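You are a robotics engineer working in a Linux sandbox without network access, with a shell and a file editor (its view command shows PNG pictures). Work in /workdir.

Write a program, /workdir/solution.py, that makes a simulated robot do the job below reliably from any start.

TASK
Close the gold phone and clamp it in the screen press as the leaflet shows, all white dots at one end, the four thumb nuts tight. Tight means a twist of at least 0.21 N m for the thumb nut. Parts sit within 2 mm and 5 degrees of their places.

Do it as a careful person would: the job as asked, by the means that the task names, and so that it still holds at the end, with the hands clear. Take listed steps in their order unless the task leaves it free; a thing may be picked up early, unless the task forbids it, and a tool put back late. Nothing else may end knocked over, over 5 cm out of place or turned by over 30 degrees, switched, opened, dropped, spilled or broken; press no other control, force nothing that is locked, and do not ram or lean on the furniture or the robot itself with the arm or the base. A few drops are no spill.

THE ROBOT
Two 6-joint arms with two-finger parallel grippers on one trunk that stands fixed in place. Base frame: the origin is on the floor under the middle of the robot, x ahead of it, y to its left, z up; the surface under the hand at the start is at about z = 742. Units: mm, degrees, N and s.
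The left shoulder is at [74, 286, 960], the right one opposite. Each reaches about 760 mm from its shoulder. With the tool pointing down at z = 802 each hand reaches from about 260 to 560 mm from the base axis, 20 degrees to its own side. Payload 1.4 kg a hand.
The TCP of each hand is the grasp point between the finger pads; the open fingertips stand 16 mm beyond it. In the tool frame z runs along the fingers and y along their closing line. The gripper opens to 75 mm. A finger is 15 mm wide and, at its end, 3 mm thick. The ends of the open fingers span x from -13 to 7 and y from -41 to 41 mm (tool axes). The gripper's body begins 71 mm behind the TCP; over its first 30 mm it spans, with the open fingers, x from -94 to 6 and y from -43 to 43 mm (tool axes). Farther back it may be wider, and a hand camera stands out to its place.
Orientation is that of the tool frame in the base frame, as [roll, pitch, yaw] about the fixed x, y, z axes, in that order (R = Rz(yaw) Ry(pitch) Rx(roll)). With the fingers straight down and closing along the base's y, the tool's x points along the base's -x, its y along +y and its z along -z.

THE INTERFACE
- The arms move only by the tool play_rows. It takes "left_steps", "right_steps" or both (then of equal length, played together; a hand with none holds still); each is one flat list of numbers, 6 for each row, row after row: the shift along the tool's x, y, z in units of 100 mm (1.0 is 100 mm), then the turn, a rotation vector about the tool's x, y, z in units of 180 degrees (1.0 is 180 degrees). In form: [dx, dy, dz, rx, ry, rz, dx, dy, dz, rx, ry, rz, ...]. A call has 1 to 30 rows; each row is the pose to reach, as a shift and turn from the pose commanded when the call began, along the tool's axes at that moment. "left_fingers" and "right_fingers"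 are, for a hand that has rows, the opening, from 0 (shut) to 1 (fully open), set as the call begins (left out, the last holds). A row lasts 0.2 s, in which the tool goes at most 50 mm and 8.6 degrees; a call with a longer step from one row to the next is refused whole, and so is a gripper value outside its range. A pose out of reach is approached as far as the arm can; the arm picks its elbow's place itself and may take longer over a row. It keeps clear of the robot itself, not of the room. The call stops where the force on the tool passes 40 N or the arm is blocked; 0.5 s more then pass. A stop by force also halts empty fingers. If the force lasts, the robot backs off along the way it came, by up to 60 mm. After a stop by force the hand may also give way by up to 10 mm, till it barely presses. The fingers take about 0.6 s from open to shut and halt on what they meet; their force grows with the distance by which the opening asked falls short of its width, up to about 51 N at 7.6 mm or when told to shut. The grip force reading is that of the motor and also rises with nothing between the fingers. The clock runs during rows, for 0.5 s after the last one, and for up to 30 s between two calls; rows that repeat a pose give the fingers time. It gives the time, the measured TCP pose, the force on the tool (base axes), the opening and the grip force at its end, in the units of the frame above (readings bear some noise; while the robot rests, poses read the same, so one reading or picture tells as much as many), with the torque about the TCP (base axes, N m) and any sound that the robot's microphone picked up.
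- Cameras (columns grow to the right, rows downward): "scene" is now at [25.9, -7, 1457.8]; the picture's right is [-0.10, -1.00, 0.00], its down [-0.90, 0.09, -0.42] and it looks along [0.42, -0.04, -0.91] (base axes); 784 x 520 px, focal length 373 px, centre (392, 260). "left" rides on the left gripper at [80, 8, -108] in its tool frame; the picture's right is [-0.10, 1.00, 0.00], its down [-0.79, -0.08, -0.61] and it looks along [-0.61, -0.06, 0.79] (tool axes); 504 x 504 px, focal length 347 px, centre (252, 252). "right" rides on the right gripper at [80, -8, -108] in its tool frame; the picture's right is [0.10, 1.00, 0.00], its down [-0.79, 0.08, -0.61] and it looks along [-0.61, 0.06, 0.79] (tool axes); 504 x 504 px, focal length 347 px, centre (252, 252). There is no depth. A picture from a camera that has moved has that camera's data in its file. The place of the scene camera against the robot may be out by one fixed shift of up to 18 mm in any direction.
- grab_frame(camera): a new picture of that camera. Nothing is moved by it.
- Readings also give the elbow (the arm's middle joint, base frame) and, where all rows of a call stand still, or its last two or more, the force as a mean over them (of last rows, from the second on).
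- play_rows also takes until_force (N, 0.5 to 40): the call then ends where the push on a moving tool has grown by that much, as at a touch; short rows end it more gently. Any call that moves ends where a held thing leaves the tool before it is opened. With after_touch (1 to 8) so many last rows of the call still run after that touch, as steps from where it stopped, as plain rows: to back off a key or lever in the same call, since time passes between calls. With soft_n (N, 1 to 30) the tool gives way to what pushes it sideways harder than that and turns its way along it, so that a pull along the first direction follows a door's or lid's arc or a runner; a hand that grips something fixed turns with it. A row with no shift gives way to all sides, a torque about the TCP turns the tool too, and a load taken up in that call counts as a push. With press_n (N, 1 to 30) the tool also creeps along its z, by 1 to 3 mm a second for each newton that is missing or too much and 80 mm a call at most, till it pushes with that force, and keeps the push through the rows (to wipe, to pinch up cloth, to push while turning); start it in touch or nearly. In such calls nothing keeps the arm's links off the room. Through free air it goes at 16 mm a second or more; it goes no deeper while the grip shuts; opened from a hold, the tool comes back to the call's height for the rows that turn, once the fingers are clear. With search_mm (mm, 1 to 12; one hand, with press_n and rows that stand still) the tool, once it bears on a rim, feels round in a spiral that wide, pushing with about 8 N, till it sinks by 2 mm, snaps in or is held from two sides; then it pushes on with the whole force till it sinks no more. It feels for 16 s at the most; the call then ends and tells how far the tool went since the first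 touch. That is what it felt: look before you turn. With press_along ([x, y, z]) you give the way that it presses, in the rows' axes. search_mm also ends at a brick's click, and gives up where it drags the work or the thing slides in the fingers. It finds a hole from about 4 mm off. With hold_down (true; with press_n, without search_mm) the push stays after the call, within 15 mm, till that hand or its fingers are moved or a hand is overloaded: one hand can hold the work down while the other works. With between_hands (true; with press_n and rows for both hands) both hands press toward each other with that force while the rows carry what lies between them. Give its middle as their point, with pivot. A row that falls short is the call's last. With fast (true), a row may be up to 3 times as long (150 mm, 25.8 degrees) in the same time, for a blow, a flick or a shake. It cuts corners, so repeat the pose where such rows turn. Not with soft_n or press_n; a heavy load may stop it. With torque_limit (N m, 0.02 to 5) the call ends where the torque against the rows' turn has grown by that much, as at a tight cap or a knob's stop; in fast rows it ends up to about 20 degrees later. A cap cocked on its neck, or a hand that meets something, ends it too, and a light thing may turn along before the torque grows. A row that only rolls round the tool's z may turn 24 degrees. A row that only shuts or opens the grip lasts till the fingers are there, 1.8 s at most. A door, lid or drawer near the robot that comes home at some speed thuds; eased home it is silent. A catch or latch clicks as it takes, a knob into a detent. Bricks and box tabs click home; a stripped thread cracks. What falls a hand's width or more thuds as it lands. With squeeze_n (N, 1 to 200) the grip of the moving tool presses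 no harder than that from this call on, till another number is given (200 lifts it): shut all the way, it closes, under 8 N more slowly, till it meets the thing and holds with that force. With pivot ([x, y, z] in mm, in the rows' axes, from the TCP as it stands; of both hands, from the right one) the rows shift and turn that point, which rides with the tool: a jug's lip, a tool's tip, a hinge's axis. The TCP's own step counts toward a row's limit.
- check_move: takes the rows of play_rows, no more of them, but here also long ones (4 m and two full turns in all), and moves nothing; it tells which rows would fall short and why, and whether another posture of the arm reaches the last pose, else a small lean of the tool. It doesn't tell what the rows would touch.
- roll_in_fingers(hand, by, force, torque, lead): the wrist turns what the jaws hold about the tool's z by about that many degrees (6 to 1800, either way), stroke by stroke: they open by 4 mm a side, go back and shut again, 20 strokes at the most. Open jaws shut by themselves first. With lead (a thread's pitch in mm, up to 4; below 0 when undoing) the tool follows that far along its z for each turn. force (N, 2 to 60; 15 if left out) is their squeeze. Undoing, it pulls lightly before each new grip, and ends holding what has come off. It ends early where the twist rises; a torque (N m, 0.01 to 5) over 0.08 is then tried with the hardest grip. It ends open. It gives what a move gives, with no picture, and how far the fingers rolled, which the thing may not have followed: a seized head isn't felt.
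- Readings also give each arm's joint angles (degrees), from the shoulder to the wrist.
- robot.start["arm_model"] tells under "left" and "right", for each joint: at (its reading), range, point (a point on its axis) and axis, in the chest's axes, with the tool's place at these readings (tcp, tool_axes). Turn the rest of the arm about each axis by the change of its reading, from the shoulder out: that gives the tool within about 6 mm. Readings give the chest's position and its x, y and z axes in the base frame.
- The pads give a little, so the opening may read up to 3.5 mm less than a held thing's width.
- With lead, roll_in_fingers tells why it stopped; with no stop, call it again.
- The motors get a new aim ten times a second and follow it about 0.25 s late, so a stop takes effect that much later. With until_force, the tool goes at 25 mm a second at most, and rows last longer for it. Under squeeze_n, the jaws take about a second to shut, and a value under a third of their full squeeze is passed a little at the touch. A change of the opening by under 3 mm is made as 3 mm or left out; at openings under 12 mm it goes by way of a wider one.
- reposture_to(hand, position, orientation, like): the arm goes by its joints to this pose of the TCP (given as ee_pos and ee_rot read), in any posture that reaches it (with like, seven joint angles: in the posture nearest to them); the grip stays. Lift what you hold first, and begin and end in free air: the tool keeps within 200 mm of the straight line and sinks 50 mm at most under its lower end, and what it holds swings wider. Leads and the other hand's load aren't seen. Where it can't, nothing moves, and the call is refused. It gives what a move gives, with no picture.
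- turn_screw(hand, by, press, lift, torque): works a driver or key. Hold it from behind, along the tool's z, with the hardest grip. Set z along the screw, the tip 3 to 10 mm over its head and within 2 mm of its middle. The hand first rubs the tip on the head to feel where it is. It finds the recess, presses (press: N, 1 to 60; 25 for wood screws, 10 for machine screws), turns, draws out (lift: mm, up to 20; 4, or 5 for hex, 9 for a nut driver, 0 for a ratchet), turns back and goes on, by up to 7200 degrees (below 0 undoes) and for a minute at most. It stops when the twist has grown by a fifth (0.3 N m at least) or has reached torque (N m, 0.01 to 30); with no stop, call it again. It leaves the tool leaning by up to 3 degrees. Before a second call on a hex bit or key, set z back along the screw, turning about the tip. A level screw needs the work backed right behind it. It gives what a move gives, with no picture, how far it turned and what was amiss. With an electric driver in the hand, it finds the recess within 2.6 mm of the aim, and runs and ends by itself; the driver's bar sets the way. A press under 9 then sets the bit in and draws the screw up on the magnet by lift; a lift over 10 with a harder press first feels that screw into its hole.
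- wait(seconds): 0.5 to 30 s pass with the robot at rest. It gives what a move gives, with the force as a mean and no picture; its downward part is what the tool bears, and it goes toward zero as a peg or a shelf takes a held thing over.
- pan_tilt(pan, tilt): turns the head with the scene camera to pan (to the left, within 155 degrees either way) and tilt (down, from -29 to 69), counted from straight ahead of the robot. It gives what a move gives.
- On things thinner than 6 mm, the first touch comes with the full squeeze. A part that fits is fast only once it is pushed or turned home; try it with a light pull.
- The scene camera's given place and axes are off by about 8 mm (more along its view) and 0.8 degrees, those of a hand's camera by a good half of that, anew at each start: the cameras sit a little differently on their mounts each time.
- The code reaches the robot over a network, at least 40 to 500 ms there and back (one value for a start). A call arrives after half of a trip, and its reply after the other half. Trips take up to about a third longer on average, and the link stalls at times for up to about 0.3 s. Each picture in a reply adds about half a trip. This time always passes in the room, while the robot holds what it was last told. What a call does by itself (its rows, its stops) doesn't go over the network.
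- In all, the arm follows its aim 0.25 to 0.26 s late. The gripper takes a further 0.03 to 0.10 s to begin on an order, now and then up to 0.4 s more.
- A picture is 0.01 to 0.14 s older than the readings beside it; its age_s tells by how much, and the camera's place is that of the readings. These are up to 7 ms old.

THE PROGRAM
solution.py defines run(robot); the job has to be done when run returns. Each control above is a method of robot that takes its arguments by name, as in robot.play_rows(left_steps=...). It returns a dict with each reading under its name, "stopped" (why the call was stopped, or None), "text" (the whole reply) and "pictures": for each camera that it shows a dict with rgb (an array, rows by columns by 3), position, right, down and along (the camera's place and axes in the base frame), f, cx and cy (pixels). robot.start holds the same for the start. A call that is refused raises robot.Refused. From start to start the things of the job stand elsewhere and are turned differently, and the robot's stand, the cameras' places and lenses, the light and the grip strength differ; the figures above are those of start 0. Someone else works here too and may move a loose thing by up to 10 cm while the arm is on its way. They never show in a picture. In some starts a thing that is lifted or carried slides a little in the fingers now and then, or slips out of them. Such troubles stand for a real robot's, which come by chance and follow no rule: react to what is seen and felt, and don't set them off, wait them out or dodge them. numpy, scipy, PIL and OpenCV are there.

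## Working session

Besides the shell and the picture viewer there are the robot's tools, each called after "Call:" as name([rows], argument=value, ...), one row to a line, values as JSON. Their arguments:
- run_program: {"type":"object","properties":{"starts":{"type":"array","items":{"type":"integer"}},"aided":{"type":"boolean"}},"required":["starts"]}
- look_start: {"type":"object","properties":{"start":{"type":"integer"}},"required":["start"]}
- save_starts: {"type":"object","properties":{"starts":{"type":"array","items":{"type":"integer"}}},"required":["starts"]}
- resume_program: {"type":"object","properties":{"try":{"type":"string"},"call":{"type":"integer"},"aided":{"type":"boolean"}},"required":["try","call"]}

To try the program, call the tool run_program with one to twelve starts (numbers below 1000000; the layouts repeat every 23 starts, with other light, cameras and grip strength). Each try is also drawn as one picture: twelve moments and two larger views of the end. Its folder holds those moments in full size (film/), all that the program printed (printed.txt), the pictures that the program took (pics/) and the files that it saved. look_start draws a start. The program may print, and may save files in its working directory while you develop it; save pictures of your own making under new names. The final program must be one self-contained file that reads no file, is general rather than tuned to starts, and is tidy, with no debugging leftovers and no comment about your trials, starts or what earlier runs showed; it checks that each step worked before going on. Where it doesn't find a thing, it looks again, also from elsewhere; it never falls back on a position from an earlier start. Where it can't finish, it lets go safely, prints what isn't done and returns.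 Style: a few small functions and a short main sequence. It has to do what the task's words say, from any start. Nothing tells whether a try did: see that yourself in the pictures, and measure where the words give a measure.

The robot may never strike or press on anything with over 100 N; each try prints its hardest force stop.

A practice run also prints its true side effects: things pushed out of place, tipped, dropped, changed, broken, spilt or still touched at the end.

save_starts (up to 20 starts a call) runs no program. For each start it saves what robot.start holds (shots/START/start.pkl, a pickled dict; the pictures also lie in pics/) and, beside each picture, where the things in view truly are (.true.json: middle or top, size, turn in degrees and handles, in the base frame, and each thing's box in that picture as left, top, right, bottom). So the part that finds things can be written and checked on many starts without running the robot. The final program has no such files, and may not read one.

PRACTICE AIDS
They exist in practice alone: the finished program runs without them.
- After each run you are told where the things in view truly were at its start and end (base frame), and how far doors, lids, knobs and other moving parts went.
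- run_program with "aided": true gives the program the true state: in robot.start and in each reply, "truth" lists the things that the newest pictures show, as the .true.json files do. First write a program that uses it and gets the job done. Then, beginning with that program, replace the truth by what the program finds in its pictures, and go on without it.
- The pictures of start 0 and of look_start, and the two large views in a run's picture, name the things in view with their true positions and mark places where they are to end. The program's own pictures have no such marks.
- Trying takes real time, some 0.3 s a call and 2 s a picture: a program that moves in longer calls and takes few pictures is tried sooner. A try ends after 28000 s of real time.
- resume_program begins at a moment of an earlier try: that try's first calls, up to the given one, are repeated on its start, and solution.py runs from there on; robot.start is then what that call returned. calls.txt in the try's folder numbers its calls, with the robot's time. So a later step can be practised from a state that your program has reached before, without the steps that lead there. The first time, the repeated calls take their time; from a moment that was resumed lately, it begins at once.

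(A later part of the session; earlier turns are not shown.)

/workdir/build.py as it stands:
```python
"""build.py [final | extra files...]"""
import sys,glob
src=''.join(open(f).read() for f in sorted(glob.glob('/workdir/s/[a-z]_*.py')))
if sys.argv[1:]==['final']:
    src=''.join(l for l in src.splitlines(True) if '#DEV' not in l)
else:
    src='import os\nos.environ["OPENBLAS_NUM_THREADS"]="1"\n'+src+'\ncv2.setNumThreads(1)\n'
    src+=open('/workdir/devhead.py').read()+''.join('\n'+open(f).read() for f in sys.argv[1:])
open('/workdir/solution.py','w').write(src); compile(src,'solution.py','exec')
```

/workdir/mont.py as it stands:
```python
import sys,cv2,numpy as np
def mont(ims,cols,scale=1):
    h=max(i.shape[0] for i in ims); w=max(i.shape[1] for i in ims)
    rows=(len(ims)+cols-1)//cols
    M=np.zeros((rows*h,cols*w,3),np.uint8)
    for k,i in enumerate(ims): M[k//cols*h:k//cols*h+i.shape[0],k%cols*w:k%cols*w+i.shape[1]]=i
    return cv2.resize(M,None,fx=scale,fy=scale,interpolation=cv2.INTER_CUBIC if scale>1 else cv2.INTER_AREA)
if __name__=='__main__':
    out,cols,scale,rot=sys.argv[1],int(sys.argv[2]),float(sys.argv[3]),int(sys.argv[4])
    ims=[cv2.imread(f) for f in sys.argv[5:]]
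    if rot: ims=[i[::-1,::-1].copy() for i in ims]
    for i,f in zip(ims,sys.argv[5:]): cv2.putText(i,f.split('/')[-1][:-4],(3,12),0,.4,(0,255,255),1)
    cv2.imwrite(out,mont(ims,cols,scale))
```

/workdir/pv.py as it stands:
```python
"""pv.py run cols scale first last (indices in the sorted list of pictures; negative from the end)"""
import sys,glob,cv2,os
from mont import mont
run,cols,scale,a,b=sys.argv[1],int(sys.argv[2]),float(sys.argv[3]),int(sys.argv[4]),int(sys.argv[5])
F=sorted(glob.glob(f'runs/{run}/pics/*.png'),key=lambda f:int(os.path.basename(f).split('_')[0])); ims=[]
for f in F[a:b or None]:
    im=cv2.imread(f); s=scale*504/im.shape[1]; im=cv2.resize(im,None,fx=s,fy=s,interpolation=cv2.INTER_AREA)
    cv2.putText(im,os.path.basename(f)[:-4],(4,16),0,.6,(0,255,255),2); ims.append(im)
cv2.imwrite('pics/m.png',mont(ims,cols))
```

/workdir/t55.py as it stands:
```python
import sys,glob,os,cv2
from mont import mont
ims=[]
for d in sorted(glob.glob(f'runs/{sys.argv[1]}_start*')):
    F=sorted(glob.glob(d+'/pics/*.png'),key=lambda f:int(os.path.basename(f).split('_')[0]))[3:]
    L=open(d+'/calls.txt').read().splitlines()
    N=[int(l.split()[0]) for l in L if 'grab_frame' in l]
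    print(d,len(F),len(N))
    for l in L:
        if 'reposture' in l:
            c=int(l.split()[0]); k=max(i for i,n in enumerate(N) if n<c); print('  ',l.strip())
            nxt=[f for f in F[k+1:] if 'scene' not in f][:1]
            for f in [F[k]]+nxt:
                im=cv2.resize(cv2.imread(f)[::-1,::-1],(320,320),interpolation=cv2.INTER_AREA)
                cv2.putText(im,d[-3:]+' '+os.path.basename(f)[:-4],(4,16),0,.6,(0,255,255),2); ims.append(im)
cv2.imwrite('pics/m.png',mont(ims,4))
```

View /workdir/pics/m.png

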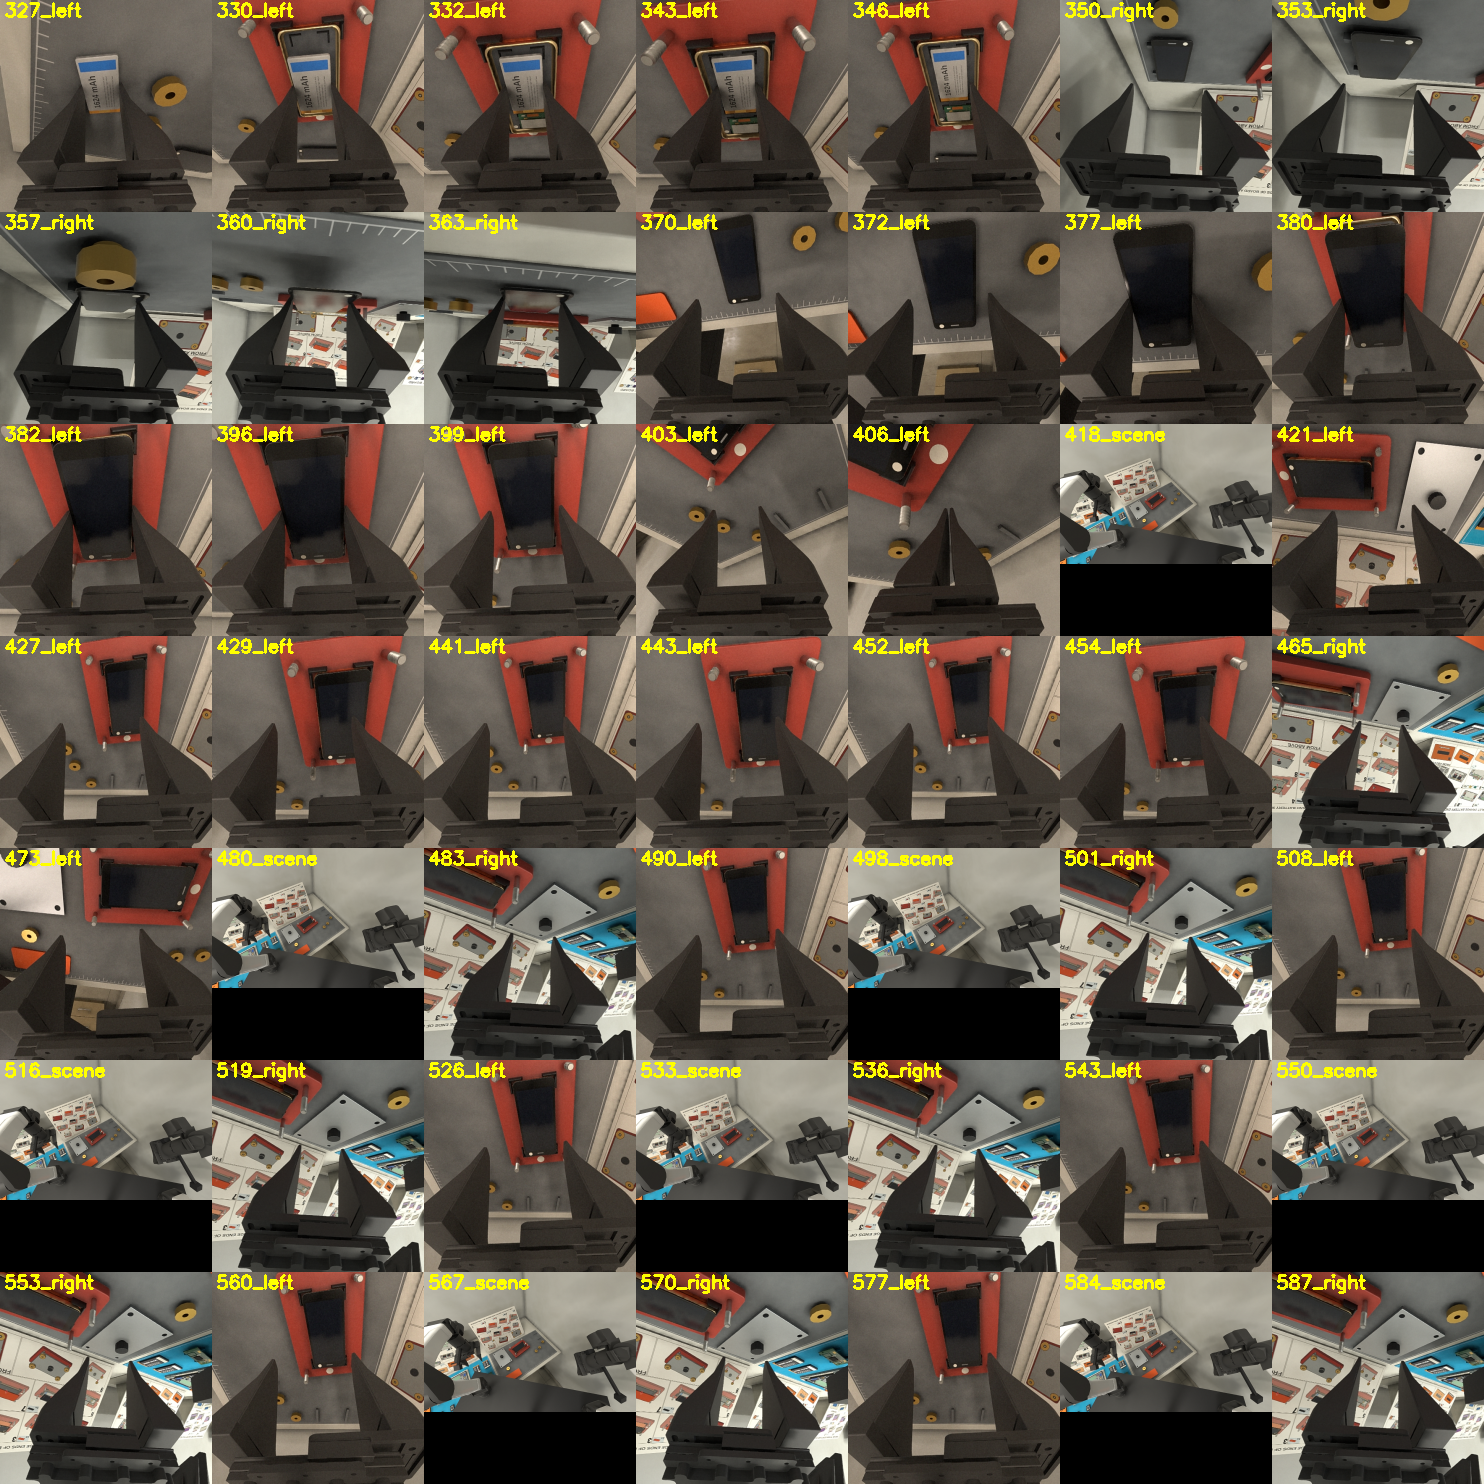

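```bash
cd /workdir; python3 pv.py 055_start134 4 0.72 3 15; cat s/d_vision.py; cat rp.py | head -40; cat limit.txt resume.txt faults.txt
```

```text
# ---------------------------------------------------------------- matching shapes to a picture

CHANNELS = np.float32([[0.3, 0.5, 0.2], [1.0, -1.0, 0.0], [0.5, 0.5, -1.0]])
WIDE = ((4, 16), (2, 6), (1, 4), (1, 3))
NEAR = ((2, 9), (1, 4), (1, 3))
FINE = ((1, 6), (1, 3))
SHINY = ("plate", "screen", "nut")
GOOD_MATCH, SURE_MATCH, WELL_SEEN = 0.45, 0.65, 15


def cast(things, camera, slopes):
    """Colour, depth and index of the thing that each ray from a camera meets first."""
    rays = np.c_[slopes.reshape(-1, 2), np.ones(slopes.size // 2)]
    u, v = rays[:, 0].copy(), rays[:, 1].copy()
    colour, depth, owner = np.full(rays.shape, 150.0), np.full(len(rays), np.inf), np.full(len(rays), -1)
    for index, thing in enumerate(things):
        pose = thing.pose
        eye, back, up = inv(pose) @ camera, inv(camera) @ pose, (0, 0, 1) if thing.kind == "robot" else pose[Z, :3]
        for solid in thing.shape.solids:
            corners = apply(back, solid.corners)
            at = corners[:, :2] / np.maximum(corners[:, 2:], 1e-3)
            low, high = (at.min(0), at.max(0)) if corners[:, 2].min() > 1 else ((-9, -9), (9, 9))
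            near = np.flatnonzero((u >= low[0]) & (u <= high[0]) & (v >= low[1]) & (v <= high[1]))
            if not len(near) or corners[:, 2].max() < 1:
                continue
            slope = rays[near] @ (solid.planes[:, :3] @ eye[:3, :3]).T + 1e-12
            reach = -(solid.planes @ eye[:, 3]) / slope
            entry = np.where(slope < 0, reach, -np.inf)
            first = entry.max(1)
            hit = (first < np.where(slope > 0, reach, np.inf).min(1)) & (first > 0) & (first < depth[near])
            near = near[hit]
            colour[near], depth[near], owner[near] = solid.colours(up)[entry[hit].argmax(1)], first[hit], index
    shape = slopes.shape[:-1]
    return (colour @ CHANNELS.T).reshape(*shape, 3), depth.reshape(shape), owner.reshape(shape)


def tops(things, points):
    """The height of these things, seen from far above, at each point."""
    sky = shift(*points.reshape(-1, 3).mean(0)[:2], 1e5) @ turn(X, 180.0)
    rays = apply(inv(sky), points)
    return np.maximum(1e5 - cast(things, sky, rays[..., :2] / rays[..., 2:])[1], SURFACE - 2)


def resting(shape, pose, supports):
    """The pose in which a shape comes to lie on what is under it."""
    foot = shape.grid(27, 9, 0) * (*(1 - 2.5 / shape.half), 0)
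    heights = tops(supports, apply(levelled(pose, SURFACE), foot))
    along, across, height = linprog((0, 0, 1), -(foot + (0, 0, 1)), -heights, bounds=(None, None)).x
    return levelled(pose, height) @ turn(Y, -np.degrees(np.arctan(along))) @ turn(X, np.degrees(np.arctan(across)))


class View:
    """A picture, in brightness and two colour differences, where its red is clipped, and the node of its camera."""

    def __init__(self, picture, camera):
        rgb = picture["rgb"].astype(np.float32)
        self.camera, self.focal = camera, picture["f"]
        self.centre, self.size = np.array([picture["cx"], picture["cy"]]) - 0.5, np.array(rgb.shape[1::-1])
        self.rgb = rgb  #DEV
        some = rgb[::6, ::6].reshape(-1, 3) + 1
        tint = some / some.mean(1, keepdims=True)
        grey = np.median(tint[np.ptp(tint, axis=1) <= max(0.35, np.ptp(tint, axis=1).min())], 0)
        image = rgb / grey @ CHANNELS.T
        red, _, blue = cv2.split(cv2.blur(rgb, (5, 5)))
        self.glare = (red > 240) & (blue < 190)
        self.levels = {step: cv2.GaussianBlur(image, (0, 0), blur) for step, blur in ((1, 0.6), (2, 1.6), (4, 3.4))}

    def project(self, points):
        local = apply(inv(self.camera.pose), points)
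        return local[..., :2] / np.maximum(local[..., 2:], 1e-3) * self.focal + self.centre, local[..., 2]

    def inside(self, pixels, border=0):
        return ((pixels > border) & (pixels < self.size - 1 - border)).all(-1)

    def sample(self, pixels, step=1):
        u, v = np.moveaxis(np.clip(pixels, -1e4, 1e4).astype(np.float32), -1, 0)
        return cv2.remap(self.levels[step], u, v, cv2.INTER_LINEAR, borderMode=cv2.BORDER_REPLICATE)

    def cast(self, things, pixels):
        return cast(things, self.camera.pose, (pixels - self.centre) / self.focal)

    def shows_face(self, things, part):
        """Whether most of a part's upper face is in sight, and not edge on."""
        pixels = self.project(apply(part.pose, part.shape.grid(7, 5, part.shape.face) * (0.8, 0.8, 1)))[0]
        own = [index for index, thing in enumerate(things) if thing is part or thing.rests_on(part)]
        eye = apply(inv(part.pose), self.camera.pose[:3, 3])
        in_sight = self.inside(pixels) & np.isin(self.cast(things, pixels)[2], own)
        return abs(eye[Z]) > 0.35 * norm(eye) and in_sight.mean() > 0.5

    def shows_reversed(self, things, part):
        """Whether the mark of a part shows at the other end than it should."""
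        mark = part.shape.solids[1].corners.mean(0) + 0.6 * combinations((-1, 1), (-1, 1), (0,)).T
        pixels = self.project(apply(part.pose, [mark, mark * (-1, -1, 1)]))[0]
        colour, _, owner = self.cast(things, pixels)
        expected, seen = (np.subtract(*pair.mean(1)) for pair in (colour, self.sample(pixels)))
        shown = self.inside(pixels).all() and (owner == things.index(part)).all()
        return shown and seen @ expected < -0.35 * expected @ expected


class Edges:
    """The edge points that a view should show, and how well the picture matches at offsets across each."""

    def __init__(self, view, things, wanted, step, reach):
        self.step, self.offsets = step, np.arange(-2 * reach, 2 * reach + 1) * step / 2
        self.gather(view, wanted)
        self.keep(view.inside(self.pixels, 3 * step) & (self.depth > 20))
        self.keep(view.cast(things, self.pixels)[1] > self.depth - 0.3)
        self.expect(view, things, wanted)
        if len(self.owner):
            self.compare(view, reach)

    def keep(self, mask):
        for name in ("owner", "shiny", "weight", "pixels", "depth", "normal", "jacobian"):
            setattr(self, name, getattr(self, name)[mask])

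    def gather(self, view, wanted):
        columns = [self.outline(view, thing) for thing in wanted]
        self.owner = np.repeat(np.arange(len(wanted)), [len(column[0]) for column in columns])
        self.shiny = np.array([thing.kind in SHINY for thing in wanted])[self.owner]
        *plain, blocks = zip(*columns)
        self.pixels, self.depth, self.normal, self.weight = map(np.concatenate, plain)
        self.jacobian = block_diag(*blocks)

    def outline(self, view, thing):
        """Pixel, depth, normal, weight and shift per twist for a thing's silhouette and sharp edges."""
        pose, rows = inv(view.camera.pose) @ thing.pose, thing.shape.samples
        sight = inv(pose)[:3, 3] - rows[:, :3]
        one, other = (sight * rows[:, 6:9]).sum(1) > 0, (sight * rows[:, 9:12]).sum(1) > 0
        rows = rows[(one != other) | (one & ((rows[:, 6:9] * rows[:, 9:12]).sum(1) < 0.5))][::self.step]
        local, direction = apply(pose, rows[:, :3]), rows[:, 3:6] @ pose[:3, :3].T
        depth = np.maximum(local[:, 2:], 1)
        flat = local[:, :2] / depth
        along = direction[:, :2] - flat * direction[:, 2:]
        length = norm(along, axis=1) + 1e-9
        normal = along[:, ::-1] * (1, -1) / length[:, None]
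        pull = np.c_[normal, -(flat * normal).sum(1)] * view.focal / depth @ pose[:3, :3]
        weight = rows[:, 12] * np.minimum(1, length * np.minimum(1, view.focal / depth[:, 0]))
        jacobian = np.c_[pull, np.radians(np.cross(rows[:, :3], pull))]
        return flat * view.focal + view.centre, depth[:, 0], normal, weight, jacobian

    def expect(self, view, things, wanted):
        across = np.arange(-9.5, 10) * self.step / 2
        colour, _, owner = view.cast(things, self.pixels[:, None] + across[:, None] * self.normal[:, None])
        slope = np.diff(colour, axis=1)
        contrast = norm(slope[:, 9], axis=1)
        masks = [index for index, thing in enumerate(things) if thing.kind == "robot" and thing not in wanted]
        good = (contrast > 12) & ~np.isin(owner, masks).any(1)
        self.weight = self.weight * np.minimum(1, contrast / 70) ** 2
        self.keep(good)
        self.pattern = gaussian_filter1d(slope[good], 2.2, axis=1, mode="constant")[:, 3:-3]

    def compare(self, view, reach):
        """Correlates with the pattern; also with brightness reversed if shiny, by it alone in glare, by hue alone."""
        across = np.arange(-2 * reach - 6.5, 2 * reach + 7) * self.step / 2
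        line = self.pixels[:, None] + across[:, None] * self.normal[:, None]
        along = (self.normal[:, ::-1] * (1, -1))[:, None] * self.step
        slope = np.diff(sum(view.sample(line + k * along, self.step) for k in (-1.3, 0, 1.3)) / 3, axis=1)
        window = np.exp(-0.5 * (np.arange(-6, 7) / 4.0) ** 2)
        slide = np.lib.stride_tricks.sliding_window_view
        cross = np.einsum("nsck,nkc->nsc", slide(slope, 13, axis=1), self.pattern * window[:, None])
        own, seen = (window @ self.pattern ** 2)[:, None], slide(slope ** 2, 13, axis=1) @ window

        def correlation(weights):
            size = np.abs(weights)
            return cross @ weights / np.sqrt((own @ size + 4) * ((seen + 0.06 * own) @ size + 4))

        glare = view.glare[tuple(self.pixels.round().astype(int).T[::-1])]
        self.score = np.max([correlation((1, 1, 1)), 0.8 * correlation((-1, 1, 1)) * self.shiny[:, None],
                             0.9 * correlation((1, 0, 0)) * glare[:, None],
                             0.9 * correlation((0, 1, 1)) * (own @ (0, 1, 1) > 250)], 0)

    def rough(self, prior):
        """The offsets, within a few sigma of the prior, that lay the most edges on good matches."""
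        rng = np.random.default_rng(0)
        pick = rng.permutation(len(self.owner))[:350]
        modes, sizes, _ = np.linalg.svd(self.jacobian @ np.linalg.cholesky(prior), full_matrices=False)
        modes = (modes * sizes)[:, :10]
        count = modes.shape[1]
        mean, spread = np.zeros(count), np.eye(count)
        for width in (9, 7, 5, 5, 3, 1):
            table = np.pad(maximum_filter1d(np.clip(self.score[pick], 0, 1) ** 3, width, axis=1), ((0, 0), (1, 1)))
            tries = np.vstack([mean, rng.multivariate_normal(mean, spread, 1200)])
            cell = np.clip((tries @ modes[pick].T - self.offsets[0]) * 2 / self.step + 1.5, 0, table.shape[1] - 1)
            gain = table[np.arange(len(pick)), cell.astype(int)] @ self.weight[pick] / self.weight[pick].sum()
            best = tries[np.argsort(0.003 * (tries ** 2).sum(1) - gain)[:50]]
            mean, spread = best[:4].mean(0), np.cov(best.T) + 1e-5 * np.eye(count)
        return modes @ best[0]

    def nearest(self, expected, width):
        """Offset and quality of the best match near the expected offset of each edge."""
        score, rows = self.score, np.arange(len(self.score))
        peak = (score[:, 1:-1] >= score[:, :-2]) & (score[:, 1:-1] > score[:, 2:])
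        distance = (self.offsets[1:-1] - expected[:, None]) / width
        k = (np.clip(score[:, 1:-1], 0, 1) ** 2 * peak / (1 + distance ** 2)).argmax(1) + 1
        a, b, c = score[rows, k - 1], score[rows, k], score[rows, k + 1]
        fraction = np.clip(0.5 * (a - c) / np.minimum(a - 2 * b + c, -1e-9), -0.5, 0.5)
        return self.offsets[k] + fraction * self.step / 2, np.clip((b - 0.4) / 0.35, 0, 1) * peak[rows, k - 1]

    def fit(self, prior, moved, expected, weight):
        """Robust least squares. Gives the gain, the pull on the prior and how well each edge matches."""
        for width in np.array([2.0, 1.4, 1.0, 0.7, 0.7]) * self.step:
            offset, quality = self.nearest(expected, 1.5 * width)
            trust = weight * quality / (1 + ((offset - expected) / width) ** 2) ** 2 / self.step ** 2
            information = self.jacobian.T @ (self.jacobian * trust[:, None])
            damping = inv(np.eye(len(prior)) + information @ prior)
            pull = damping @ (self.jacobian.T @ (trust * offset) + information @ moved)
            expected = self.jacobian @ (prior @ pull - moved)
        return damping @ information, pull, quality * (np.abs(offset - expected) < 1.3 * self.step)


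def align(view, things, wanted, schedule):
    """Updates the belief so that the edges of `wanted` fit the picture, and notes how well each one does."""
    belief = view.camera.belief
    total, counted, learnt = np.zeros(len(belief.cov)), np.ones(len(wanted)), 0.0
    jitter = np.diag(np.tile(np.square([0.15, 0.15, 0.3, 0.3, 0.3, 0.15]), len(wanted)))
    for thing in wanted:
        thing.seen = thing.match = 0.0
    for step, reach in schedule:
        edges = Edges(view, things, wanted, step, reach)
        if len(edges.owner) < 10:
            continue
        relative = np.vstack([thing.jacobian(thing.pose) - view.camera.jacobian(thing.pose) for thing in wanted])
        lever = belief.cov @ relative.T
        prior = relative @ lever + jitter
        expected = edges.rough(prior) if (step, reach) == schedule[0] else np.zeros(len(edges.owner))
        gain, pull, good = edges.fit(prior, relative @ total, expected, edges.weight * counted[edges.owner])
        belief.nudge(lever @ pull - total)
        total, learnt = lever @ pull, lever @ gain @ lever.T
        for index, thing in enumerate(wanted):
            weight = edges.weight * (edges.owner == index)
            thing.seen, thing.match = weight.sum(), weight @ good / (weight.sum() + 1e-9)
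            counted[index] = step > 1 or (thing.match > 0.3 and thing.seen > 5)
    belief.cov = belief.cov - learnt
    belief.cov = (belief.cov + belief.cov.T) / 2


# ---------------------------------------------------------------- finding shapes in a picture

def features(image):
    """Colour slopes and hue, scaled so that faint and strong ones count almost alike."""
    image = cv2.GaussianBlur(np.float32(image), (0, 0), 0.9)
    slopes = np.dstack([cv2.Sobel(image, -1, 1, 0), cv2.Sobel(image, -1, 0, 1)])
    hue = image[..., 1:] / (image[..., :1] + 20)
    return (slopes / np.sqrt((slopes ** 2).sum(2, keepdims=True) + 40 ** 2),
            hue / np.sqrt((hue ** 2).sum(2, keepdims=True) + 0.25 ** 2))


def ground_pixels(view, middle, cells, cell):
    span = np.arange(-cells, cells + 1) * cell
    return view.project(middle + np.dstack([*np.meshgrid(span, span), np.zeros((len(span), len(span)))]))[0]


def likely_poses(view, thing, attitude, ground, others, radius, count=12):
    """Likeness and pose where the picture, seen from above, looks most like a thing, within `radius` of it."""
    start, shape, first = thing.pose[:3, 3], thing.shape, heading(thing.pose) - SYMMETRY.get(thing.kind, 0) / 2
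    cell = max(1.0, norm(shape.half) / 45, radius / 220)
    middle, small, large = start + (0, 0, shape.face), int(norm(shape.half) / cell) + 5, int(radius / cell)
    pixels, patch = ground_pixels(view, middle, large + small, cell), ground_pixels(view, middle, small, cell)
    free = view.inside(pixels, 2) & (view.cast(others, pixels)[2] < 0)
    free = cv2.erode(np.float32(free), np.ones((3, 3)))[..., None]
    slopes, hue = features(view.sample(pixels))
    size = [fft.next_fast_len(len(pixels), True)] * 2
    spectrum = fft.rfft2(np.dstack([slopes, hue, (hue ** 2).sum(2), np.ones_like(free)]) * free, size, (0, 1))
    peaks = []
    for angle in first + np.arange(0, SYMMETRY.get(thing.kind, 360), 4 if small > 30 else 8):
        thing.local = inv(thing.parent.pose) @ shift(*start) @ turn(Z, angle) @ attitude
        colour, _, owner = view.cast([thing, *ground], patch)
        slopes, hue = features(colour)
        body = np.float32(owner == 0)
        slopes *= cv2.dilate(body, np.ones((5, 5)))[..., None]
        body = 0.3 * body[..., None] / (body.sum() + 1)
        kernel = np.dstack([slopes / ((slopes ** 2).sum() + 1), 2 * hue * body, -body, -(hue ** 2 * body).sum(2)])
        product = (spectrum * fft.rfft2(kernel, size, (0, 1)).conj()).sum(2)
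        score = np.float32(fft.irfft2(product, size)[:2 * large + 1, :2 * large + 1])
        y, x = np.nonzero(score == cv2.dilate(score, np.ones((9, 9))))
        peaks += [(score[y[k], x[k]], x[k] - large, y[k] - large, angle) for k in np.argsort(-score[y, x])[:count]]
    found = []
    for likeness, x, y, angle in sorted(peaks, reverse=True):
        pose = shift(cell * x, cell * y) @ shift(*start) @ turn(Z, angle) @ attitude
        if len(found) < count and all(norm(to_twist(inv(other) @ pose)) > 15 for _, other in found):
            found.append((likeness, pose))
    return found
"""replay helper: bench as logged at a picture"""
from d2 import *
class R0:
    start=pickle.load(open('/workdir/shots/0/start.pkl','rb'))
_G={}
def replay(run,pic):
    if run not in _G: _G.clear(); _G[run]=static(run),{c[3]:c[2].get('truth') for c in calls(run)}
    g,TR=_G[run]; v,p=g.raw[pic]; b=Bench(R0); N=b.belief.nodes
    for kind,pose,m,s,idx,par in sorted(v['things'],key=lambda t:t[0]!='phone' and t[0]!='base' and t[0]!='palm'):
        if par is None: continue
        P=b.room if kind=='palm' else N[par]; N[idx].hang(P,inv(P.pose)@pose,EXACT); N[idx].match,N[idx].seen=m,s
    rgb=p['rgb'] if p['rgb'].ndim==3 else cv2.imdecode(p['rgb'],1)
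    cam=b.head if rgb.shape[1]>600 else min(b.arms,key=lambda a:norm(a.tool.pose[:3,3]-v['camera'][:3,3])).camera
    cam.hang(cam.parent,inv(cam.parent.pose)@v['camera'],EXACT)
    return b,View({**p,'rgb':rgb},cam),TR[v['call']]
def from_mark(run,mk):
    b=Bench(R0); s=pickle.load(open(rundir(run)+'/mark_%d.pkl'%mk,'rb')); N=b.belief.nodes; b.belief.cov=s['cov'].copy()
    for n,(p,l,e) in zip(N,s['nodes']): n.parent,n.local,n.error=(None if p is None else N[p]),l,e
    for a,d in zip(b.arms,s['arms']): a.__dict__.update(d)
    return b
3000
{80:('044_start80:356',0,1)}
{}
```

View /workdir/pics/m.png

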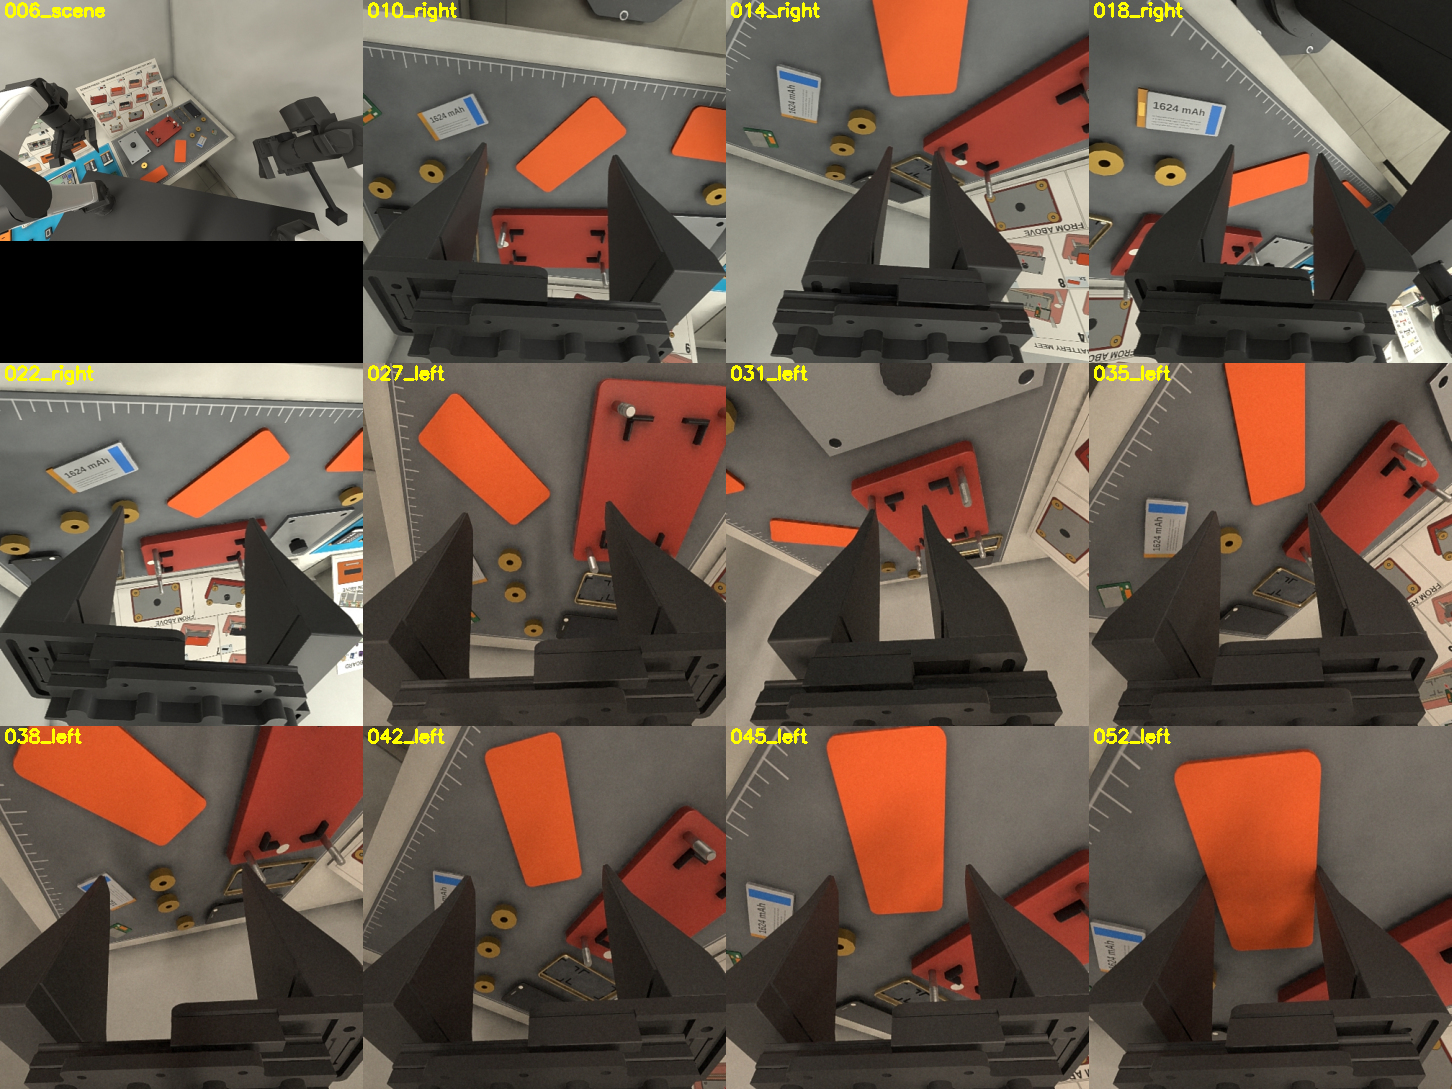

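```bash
cd /workdir; ls runs/055_start134/pics/*scene.png; ls runs/055_start125/pics/*scene.png; python3 t55.py 055 | grep -v "^runs.* [0-9]* [0-9]*$" | wc -l; python3 t55.py 055; echo '{}' > resume.txt; echo 1300 > limit.txt; python3 build.py
```

```text
runs/055_start134/pics/000_scene.png
runs/055_start134/pics/006_scene.png
runs/055_start134/pics/194_scene.png
runs/055_start134/pics/418_scene.png
runs/055_start134/pics/480_scene.png
runs/055_start134/pics/498_scene.png
runs/055_start134/pics/516_scene.png
runs/055_start134/pics/533_scene.png
runs/055_start134/pics/550_scene.png
runs/055_start134/pics/567_scene.png
runs/055_start134/pics/584_scene.png
runs/055_start125/pics/000_scene.png
runs/055_start125/pics/006_scene.png
runs/055_start125/pics/203_scene.png
runs/055_start125/pics/336_scene.png
runs/055_start125/pics/346_scene.png
runs/055_start125/pics/356_scene.png
runs/055_start125/pics/381_scene.png
runs/055_start125/pics/391_scene.png
runs/055_start125/pics/401_scene.png
runs/055_start125/pics/414_scene.png
runs/055_start125/pics/424_scene.png
runs/055_start125/pics/449_scene.png
runs/055_start125/pics/474_scene.png
runs/055_start125/pics/492_scene.png
runs/055_start125/pics/511_scene.png
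runs/055_start125/pics/559_scene.png
runs/055_start125/pics/656_scene.png
runs/055_start125/pics/758_scene.png
8
runs/055_start124 167 167
runs/055_start125 195 195
   287 593.6 s reposture_to
   600 1346.2 s reposture_to
   700 1568.2 s reposture_to
runs/055_start126 151 151
   47 95.3 s reposture_to
   180 319.2 s reposture_to
   374 629.6 s reposture_to
runs/055_start127 152 152
runs/055_start128 147 147
   204 357.3 s reposture_to
runs/055_start129 141 141
runs/055_start130 150 150
runs/055_start131 153 153
runs/055_start132 144 144
runs/055_start133 142 142
runs/055_start134 106 106
   158 302.6 s reposture_to
```

Call:
run_program(starts=[134,125], aided=true)

```text
start 134: the program ran to its end; ended at 1039 s after 456 calls; force stops 0; side effects: none; picture: runs/056_start134/film.png
truly, at the start (base frame, mm): screen press base middle [463.0, 196.0, 770.0], turned 143.0 degrees; pressing pad middle [208.0, 180.0, 744.0], turned -47.0 degrees; open gold phone middle [594.0, 116.0, 745.0], turned 44.0 degrees; small logic board middle [506.0, -94.0, 744.0], turned 79.0 degrees; narrow silver battery middle [434.0, -26.0, 744.0], turned 161.0 degrees; small phone screen middle [643.0, 54.0, 751.0], turned 45.0 degrees; pressing pad middle [360.0, 80.0, 744.0], turned -173.0 degrees; press plate middle [341.0, 330.0, 756.0], turned 49.0 degrees; thumb nut middle [457.0, 30.0, 749.0], turned -124.0 degrees; thumb nut middle [503.0, 2.0, 749.0], turned -143.0 degrees; thumb nut middle [578.0, -22.0, 749.0], turned 152.0 degrees; thumb nut middle [249.0, 240.0, 749.0], turned -109.0 degrees; tablet battery middle [255.0, 445.0, 745.0], turned -45.0 degrees; tablet main board middle [152.0, 400.0, 751.0], turned -45.0 degrees; press leaflet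 middle [581.0, 404.0, 873.0], turned -44.0 degrees; tablet battery middle [198.0, 502.0, 745.0], turned -45.0 degrees
truly, at the end (base frame, mm): screen press base middle [463.0, 196.0, 770.0], turned 143.0 degrees; pressing pad middle [208.0, 180.0, 744.0], turned -47.0 degrees; open gold phone middle [463.0, 196.0, 766.0], turned 143.0 degrees; small phone screen middle [463.0, 196.0, 771.0], turned 143.0 degrees; pressing pad middle [463.0, 196.0, 760.0], turned 143.0 degrees; press plate middle [341.0, 330.0, 756.0], turned 49.0 degrees; thumb nut middle [457.0, 30.0, 749.0], turned -124.0 degrees; thumb nut middle [503.0, 2.0, 749.0], turned -143.0 degrees; thumb nut middle [578.0, -22.0, 749.0], turned 152.0 degrees; thumb nut middle [249.0, 240.0, 749.0], turned -109.0 degrees; tablet main board middle [152.0, 400.0, 751.0], turned -45.0 degrees; tablet battery middle [255.0, 445.0, 745.0], turned -45.0 degrees; tablet battery middle [198.0, 502.0, 745.0], turned -45.0 degrees; open tablet middle [57.0, 608.0, 755.0], turned -45.0 degrees; tablet speaker middle [-67.0, 527.0, 745.0], turned -45.0 degrees; tablet leaflet middle [218.0, 770.0, 873.0], turned -45.0 degrees
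Stopped: the pad is not where it was. Not done: second pad, plate, a nut, a nut, a nut, a nut, running the nuts down, tightening the nuts

start 125: the program crashed; ended at 1301 s after 629 calls; force stops 0; side effects: press nut2 is still touched; picture: runs/056_start125/film.png
truly, at the start (base frame, mm): screen press base middle [507.0, 141.0, 770.0], turned 59.0 degrees; pressing pad middle [236.0, 171.0, 744.0], turned -43.0 degrees; open gold phone middle [619.0, 74.0, 745.0], turned 45.0 degrees; small logic board middle [518.0, -152.0, 744.0], turned 46.0 degrees; narrow silver battery middle [473.0, -95.0, 744.0], turned -140.0 degrees; small phone screen middle [674.0, 15.0, 751.0], turned 47.0 degrees; pressing pad middle [348.0, 63.0, 744.0], turned -55.0 degrees; press plate middle [424.0, 315.0, 756.0], turned -46.0 degrees; thumb nut middle [422.0, -20.0, 749.0], turned -28.0 degrees; thumb nut middle [563.0, -6.0, 749.0], turned 127.0 degrees; thumb nut middle [548.0, -102.0, 749.0], turned 105.0 degrees; thumb nut middle [347.0, 183.0, 749.0], turned 68.0 degrees; tablet main board middle [187.0, 364.0, 751.0], turned -45.0 degrees; tablet battery middle [290.0, 410.0, 745.0], turned -45.0 degrees; tablet battery middle [233.0, 467.0, 745.0], turned -45.0 degrees
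truly, at the end (base frame, mm): screen press base middle [507.0, 141.0, 770.0], turned 59.0 degrees; press plate middle [507.0, 140.0, 791.0], turned -122.0 degrees; thumb nut middle [506.0, 226.0, 792.0], turned -4.0 degrees; thumb nut middle [563.0, -6.0, 749.0], turned 127.0 degrees; thumb nut middle [431.0, 103.0, 798.0], turned -71.0 degrees; thumb nut middle [508.0, 56.0, 792.0], turned -132.0 degrees; press leaflet middle [697.0, 308.0, 873.0], turned -48.0 degrees; tablet main board middle [187.0, 364.0, 751.0], turned -45.0 degrees; tablet battery middle [233.0, 467.0, 745.0], turned -45.0 degrees
Traceback (most recent call last):
  File "solution.py", line 1846, in run
    action(bench, *details)
    ~~~~~~^^^^^^^^^^^^^^^^^
  File "solution.py", line 1777, in fit_nut
    fit(bench, nut, bench.base, Seat((*stud, THREAD_START), guides=8, play=2.2))
    ~~~^^^^^^^^^^^^^^^^^^^^^^^^^^^^^^^^^^^^^^^^^^^^^^^^^^^^^^^^^^^^^^^^^^^^^^^^^
  File "solution.py", line 1639, in fit
    bring(bench, part, parent, shift(*seat.offset) @ turn(Z, headings), seat)
    ~~~~~^^^^^^^^^^^^^^^^^^^^^^^^^^^^^^^^^^^^^^^^^^^^^^^^^^^^^^^^^^^^^^^^^^^^
  File "solution.py", line 1633, in bring
    persist(bench, part, step, tries=20)
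    ~~~~~~~^^^^^^^^^^^^^^^^^^^^^^^^^^^^^
  File "solution.py", line 1578, in persist
    if result := step(count):
                 ~~~~^^^^^^^
  File "solution.py", line 1630, in step
    put(bench, arm, part, seat)
    ~~~^^^^^^^^^^^^^^^^^^^^^^^^
  File "solution.py", line 1513, in put
    lower(bench, arm, part, seat)
    ~~~~~^^^^^^^^^^^^^^^^^^^^^^^^
  File "solution.py", line 1495, in lower
    watch(bench, arm, part)
    ~~~~~^^^^^^^^^^^^^^^^^^
  File "solution.py", line 1473, in watch
    bench.look(arm, part)
    ~~~~~~~~~~^^^^^^^^^^^
  File "solution.py", line 847, in look
    view, before = self.picture(arm), self.belief.save()
                   ~~~~~~~~~~~~^^^^^
  File "solution.py", line 814, in picture
    picture = self.robot.grab_frame(camera=arm.side)["pictures"][arm.side]
              ~~~~~~~~~~~~~~~~~~~~~^^^^^^^^^^^^^^^^^
  File "solution.py", line 1891, in call
    if _os.path.exists('/workdir/STOP') or _os.path.exists('STOP') or _DEV['t'] > float(open('/workdir/limit.txt').read()): raise RuntimeError('dev cut-off')
                                                                                                                            ^^^^^^^^^^^^^^^^^^^^^^^^^^^^^^^^^
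RuntimeError: dev cut-off
```

```bash
cd /workdir; echo 3000 > limit.txt; grep -n "found\|find \|TROUBLE\|MARK" runs/056_start134/log.txt | cut -c1-170 | sed -n 1,110p
```

```text
1:[5 9s]   find mat [405.81 143.35 742.  ] 44.99 0.01 1.00 19.78 0.52
2:[5 9s]   find mat [449.37  99.87 742.  ] 45.04 0.00 0.68 21.39 0.42
3:[5 9s] found mat [405.81 143.35 742.  ] 44.99 0.01 1.00 1.52 3
4:[5 9s]   find base [447.89 192.07 742.  ] 142.53 0.01 0.94 143.10 0.85
5:[5 9s]   find base [447.89 192.06 742.  ] -37.47 0.01 0.91 143.56 0.80
6:[5 9s] found base [447.89 192.07 742.  ] 142.53 0.01 0.94 1.80 3
7:[5 9s]   find plate [327.11 326.86 742.  ] 49.13 0.01 1.00 99.27 0.90
8:[5 9s] found plate [327.11 326.86 742.  ] 49.13 0.01 1.00 1.90 2
9:[5 9s]   find pad [346.6   76.19 742.  ] 7.55 0.00 1.00 60.71 1.02
10:[5 9s] found pad [346.6   76.19 742.  ] 7.55 0.00 1.00 2.02 2
11:[5 9s]   find pad [347.8  77.6 742. ] 7.64 0.00 1.00 58.98 0.36
12:[5 9s]   find pad [345.45  75.13 742.  ] 7.43 0.00 1.00 59.14 0.34
13:[5 9s]   find pad [195.27 176.24 742.  ] -47.75 0.00 1.00 20.21 0.34
14:[5 9s] found pad [347.8  77.6 742. ] 7.64 0.00 1.00 1.36 4
15:[5 9s]   find screen [629.39  52.32 748.95] 44.83 0.54 0.93 35.58 0.82
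16:[5 9s]   find screen [632.09  54.91 749.67] -134.88 1.34 0.73 34.74 0.71
17:[5 9s]   find screen [634.21  57.95 748.33] 46.87 2.04 0.86 35.75 0.63
18:[5 9s] found screen [629.39  52.32 748.95] 44.83 0.54 0.93 1.75 4
19:[5 9s]   find phone [580.44 114.74 742.  ] 44.43 0.01 0.75 118.99 0.40
20:[5 9s]   find phone [581.1 115.  742. ] -136.43 0.00 0.64 118.52 0.33
21:[5 9s] found phone [580.44 114.74 742.  ] 44.43 0.01 0.75 1.15 3
22:[5 9s]   find battery [422.23 -28.1  742.  ] 161.43 0.00 0.98 71.12 0.90
23:[5 9s] found battery [422.23 -28.1  742.  ] 161.43 0.00 0.98 1.88 2
24:[5 9s]   find nut [492.2    0.13 742.  ] -4.02 0.00 1.00 29.50 0.88
25:[5 9s]   find nut [445.49  27.73 742.  ] -4.07 0.00 1.00 30.52 0.88
26:[5 9s]   find nut [566.08 -23.65 742.  ] -3.98 0.00 0.98 27.91 0.84
27:[5 9s] found nut [492.2    0.13 742.  ] -4.02 0.00 1.00 1.88 4
28:[5 9s]   find nut [445.42  27.76 742.  ] -4.07 0.00 1.00 30.51 0.88
29:[5 9s]   find nut [566.01 -23.65 742.  ] -3.98 0.00 0.98 27.91 0.84
30:[5 9s]   find nut [236.16 237.78 742.  ] -4.00 0.00 1.00 33.68 0.82
31:[5 9s] found nut [445.42  27.76 742.  ] -4.07 0.00 1.00 1.88 4
32:[5 9s]   find nut [565.94 -23.72 742.  ] -3.98 0.00 0.98 27.91 0.84
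33:[5 9s]   find nut [236.07 237.79 742.  ] -4.00 0.00 1.00 33.68 0.82
34:[5 9s] found nut [565.94 -23.72 742.  ] -3.98 0.00 0.98 1.82 3
35:[5 9s]   find nut [236.01 237.83 742.  ] -4.00 0.00 1.00 33.25 0.82
36:[5 9s] found nut [236.01 237.83 742.  ] -4.00 0.00 1.00 1.82 2
37:[5 9s]   find board [492.7  -96.24 742.  ] 80.06 0.00 0.75 73.19 0.50
38:[5 9s]   find board [492.15 -95.93 742.  ] 71.52 0.00 0.80 73.18 0.42
39:[5 9s] found board [492.7  -96.24 742.  ] 80.06 0.00 0.75 1.25 3
58:[30 72s] MARK calibrated
91:[56 117s] MARK pad
121:[79 158s] MARK phone
253:[195 354s] MARK board
286:[222 402s] MARK battery
353:[277 506s] MARK screen
360:[280 512s]   find pad [438.33 148.61 775.01] -31.37 10.59 0.54 95.38 0.25
361:[280 512s]   find pad [433.66 142.98 770.27] -34.33 24.53 0.51 61.07 0.25
362:[280 512s]   find pad [401.38 175.98 769.28] -37.70 12.53 0.53 106.94 0.23
363:[280 512s]   find pad [398.77 176.99 772.75] -27.85 27.04 0.52 78.29 0.23
364:[280 512s]   find pad [390.97 172.93 772.42] -37.60 25.38 0.50 64.93 0.23
365:[280 512s]   find pad [398.14 170.89 771.65] -38.25 7.64 0.52 87.67 0.23
366:[280 512s]   find pad [388.98 169.04 774.19] -48.48 26.75 0.50 77.39 0.23
367:[280 512s]   find pad [400.62 174.69 771.29] -39.81 10.82 0.52 111.16 0.23
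368:[280 512s]   find pad [401.27 175.79 770.16] -39.43 13.54 0.51 105.59 0.23
369:[280 512s] not found pad [347.82  78.01 741.98] 7.64 0.05 0.00 1.00 39
370:[280 512s] TROUBLE the pad is not where it was
371:[280 512s] MARK trouble
374:[287 528s]   find pad [391.46 224.4  771.95] 52.16 2.99 0.75 64.03 0.59
375:[287 528s]   find pad [484.09 153.27 773.74] 51.50 2.89 0.59 53.90 0.50
376:[287 528s]   find pad [398.08 179.73 774.26] -36.99 0.43 0.64 69.87 0.47
377:[287 528s]   find pad [387.91 223.4  778.  ] 52.06 8.93 0.72 60.56 0.49
378:[287 528s]   find pad [384.8  223.51 782.33] 52.28 18.65 0.65 55.86 0.49
379:[287 528s]   find pad [387.8  222.16 778.  ] 51.59 8.18 0.75 60.12 0.49
380:[287 528s]   find pad [381.83 218.41 787.91] 51.28 16.09 0.62 48.54 0.49
381:[287 528s]   find pad [387.95 221.48 778.19] 51.41 8.23 0.76 59.90 0.49
382:[287 528s]   find pad [383.29 217.91 786.81] 51.36 10.37 0.73 58.67 0.49
383:[287 528s]   find pad [390.43 222.82 774.35] 51.47 8.47 0.77 66.81 0.49
384:[287 528s]   find pad [388.58 221.08 778.65] 50.76 13.95 0.68 45.92 0.49
385:[287 528s]   find pad [391.7  223.61 772.29] 51.84 8.33 0.76 69.27 0.49
386:[287 528s]   find pad [392.82 223.72 770.4 ] 51.72 14.36 0.53 67.66 0.49
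387:[287 528s]   find pad [392.77 224.6  770.07] 52.05 6.39 0.76 69.09 0.49
388:[287 528s]   find pad [391.68 224.75 772.17] 51.93 3.34 0.75 64.65 0.49
389:[287 528s]   find pad [390.26 224.99 774.06] 52.19 7.58 0.71 61.28 0.49
390:[287 528s]   find pad [389.32 228.31 780.31] 53.92 19.63 0.53 58.53 0.49
391:[287 528s]   find pad [484.38 152.07 773.81] 51.44 8.33 0.58 49.42 0.40
392:[287 528s]   find pad [484.36 151.87 773.76] 52.19 17.31 0.57 45.29 0.40
393:[287 528s]   find pad [482.23 152.09 775.92] 51.17 7.51 0.60 50.05 0.40
394:[287 528s]   find pad [475.09 150.35 785.99] 50.89 12.89 0.57 44.50 0.40
395:[287 528s]   find pad [479.18 151.73 779.76] 50.23 7.86 0.59 50.76 0.40
396:[287 528s]   find pad [471.49 149.57 789.5 ] 50.68 10.88 0.57 52.94 0.40
397:[287 528s]   find pad [480.74 152.44 777.53] 49.90 9.75 0.62 48.71 0.40
398:[287 528s]   find pad [481.22 153.   777.34] 50.50 10.04 0.53 59.35 0.40
399:[287 528s]   find pad [477.72 151.87 782.68] 50.24 18.24 0.60 51.38 0.40
400:[287 528s]   find pad [482.81 153.63 775.47] 51.08 7.59 0.64 49.58 0.40
401:[287 528s]   find pad [484.81 153.24 773.93] 51.51 6.31 0.54 51.42 0.40
402:[287 528s] found pad [391.46 224.4  771.95] 52.16 2.99 0.75 1.34 39
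410:[290 537s]   find pad [408.4  182.98 773.02] -37.34 1.69 0.59 165.26 0.45
411:[290 537s]   find pad [408.37 182.83 774.36] -37.27 1.10 0.59 165.27 0.45
412:[290 537s]   find pad [408.42 183.01 772.9 ] 142.57 1.59 0.59 165.27 0.39
413:[290 537s]   find pad [408.39 182.84 774.47] 142.63 0.94 0.59 165.35 0.39
414:[290 537s]   find pad [408.72 183.47 772.96] -37.48 6.99 0.51 134.93 0.35
415:[290 537s]   find pad [409.13 183.7  773.07] -37.41 13.35 0.50 135.54 0.35
416:[290 537s]   find pad [408.38 183.39 776.23] -36.55 11.56 0.53 144.37 0.35
417:[290 537s]   find pad [407.43 183.83 779.63] -35.70 18.67 0.55 125.28 0.35
418:[290 537s]   find pad [408.14 182.31 779.79] -36.78 5.39 0.64 181.48 0.35
419:[290 537s]   find pad [405.63 184.02 785.8 ] -35.08 23.87 0.67 150.05 0.35
420:[290 537s]   find pad [407.86 181.91 779.35] -36.87 7.22 0.62 176.27 0.35
421:[290 537s]   find pad [407.65 181.42 785.73] -36.53 10.21 0.56 154.96 0.35
422:[290 537s]   find pad [407.95 182.06 777.14] -37.03 6.69 0.58 159.08 0.35
423:[290 537s]   find pad [408.15 182.09 778.5 ] -37.54 5.62 0.57 162.23 0.35
424:[290 537s]   find pad [408.01 181.8  782.25] -37.88 9.08 0.56 157.32 0.35
425:[290 537s]   find pad [408.01 183.08 776.31] -37.95 8.70 0.58 164.35 0.35
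426:[290 537s]   find pad [406.54 183.72 780.34] -38.83 18.23 0.57 158.68 0.35
427:[290 537s]   find pad [408.39 183.54 772.91] -37.75 7.71 0.63 179.83 0.35
428:[290 537s]   find pad [434.4  217.01 785.51] -32.17 27.80 0.52 108.88 0.30
429:[290 537s]   find pad [435.45 220.56 780.59] -45.06 26.46 0.50 119.47 0.30
430:[290 537s] found pad [408.4  182.98 773.02] -37.34 1.69 0.59 1.04 39
431:[290 537s] TROUBLE the pad is not where it was
432:[290 537s] MARK trouble
439:[296 551s]   find pad [410.23 188.46 772.56] -37.08 1.08 0.54 143.56 0.36
```

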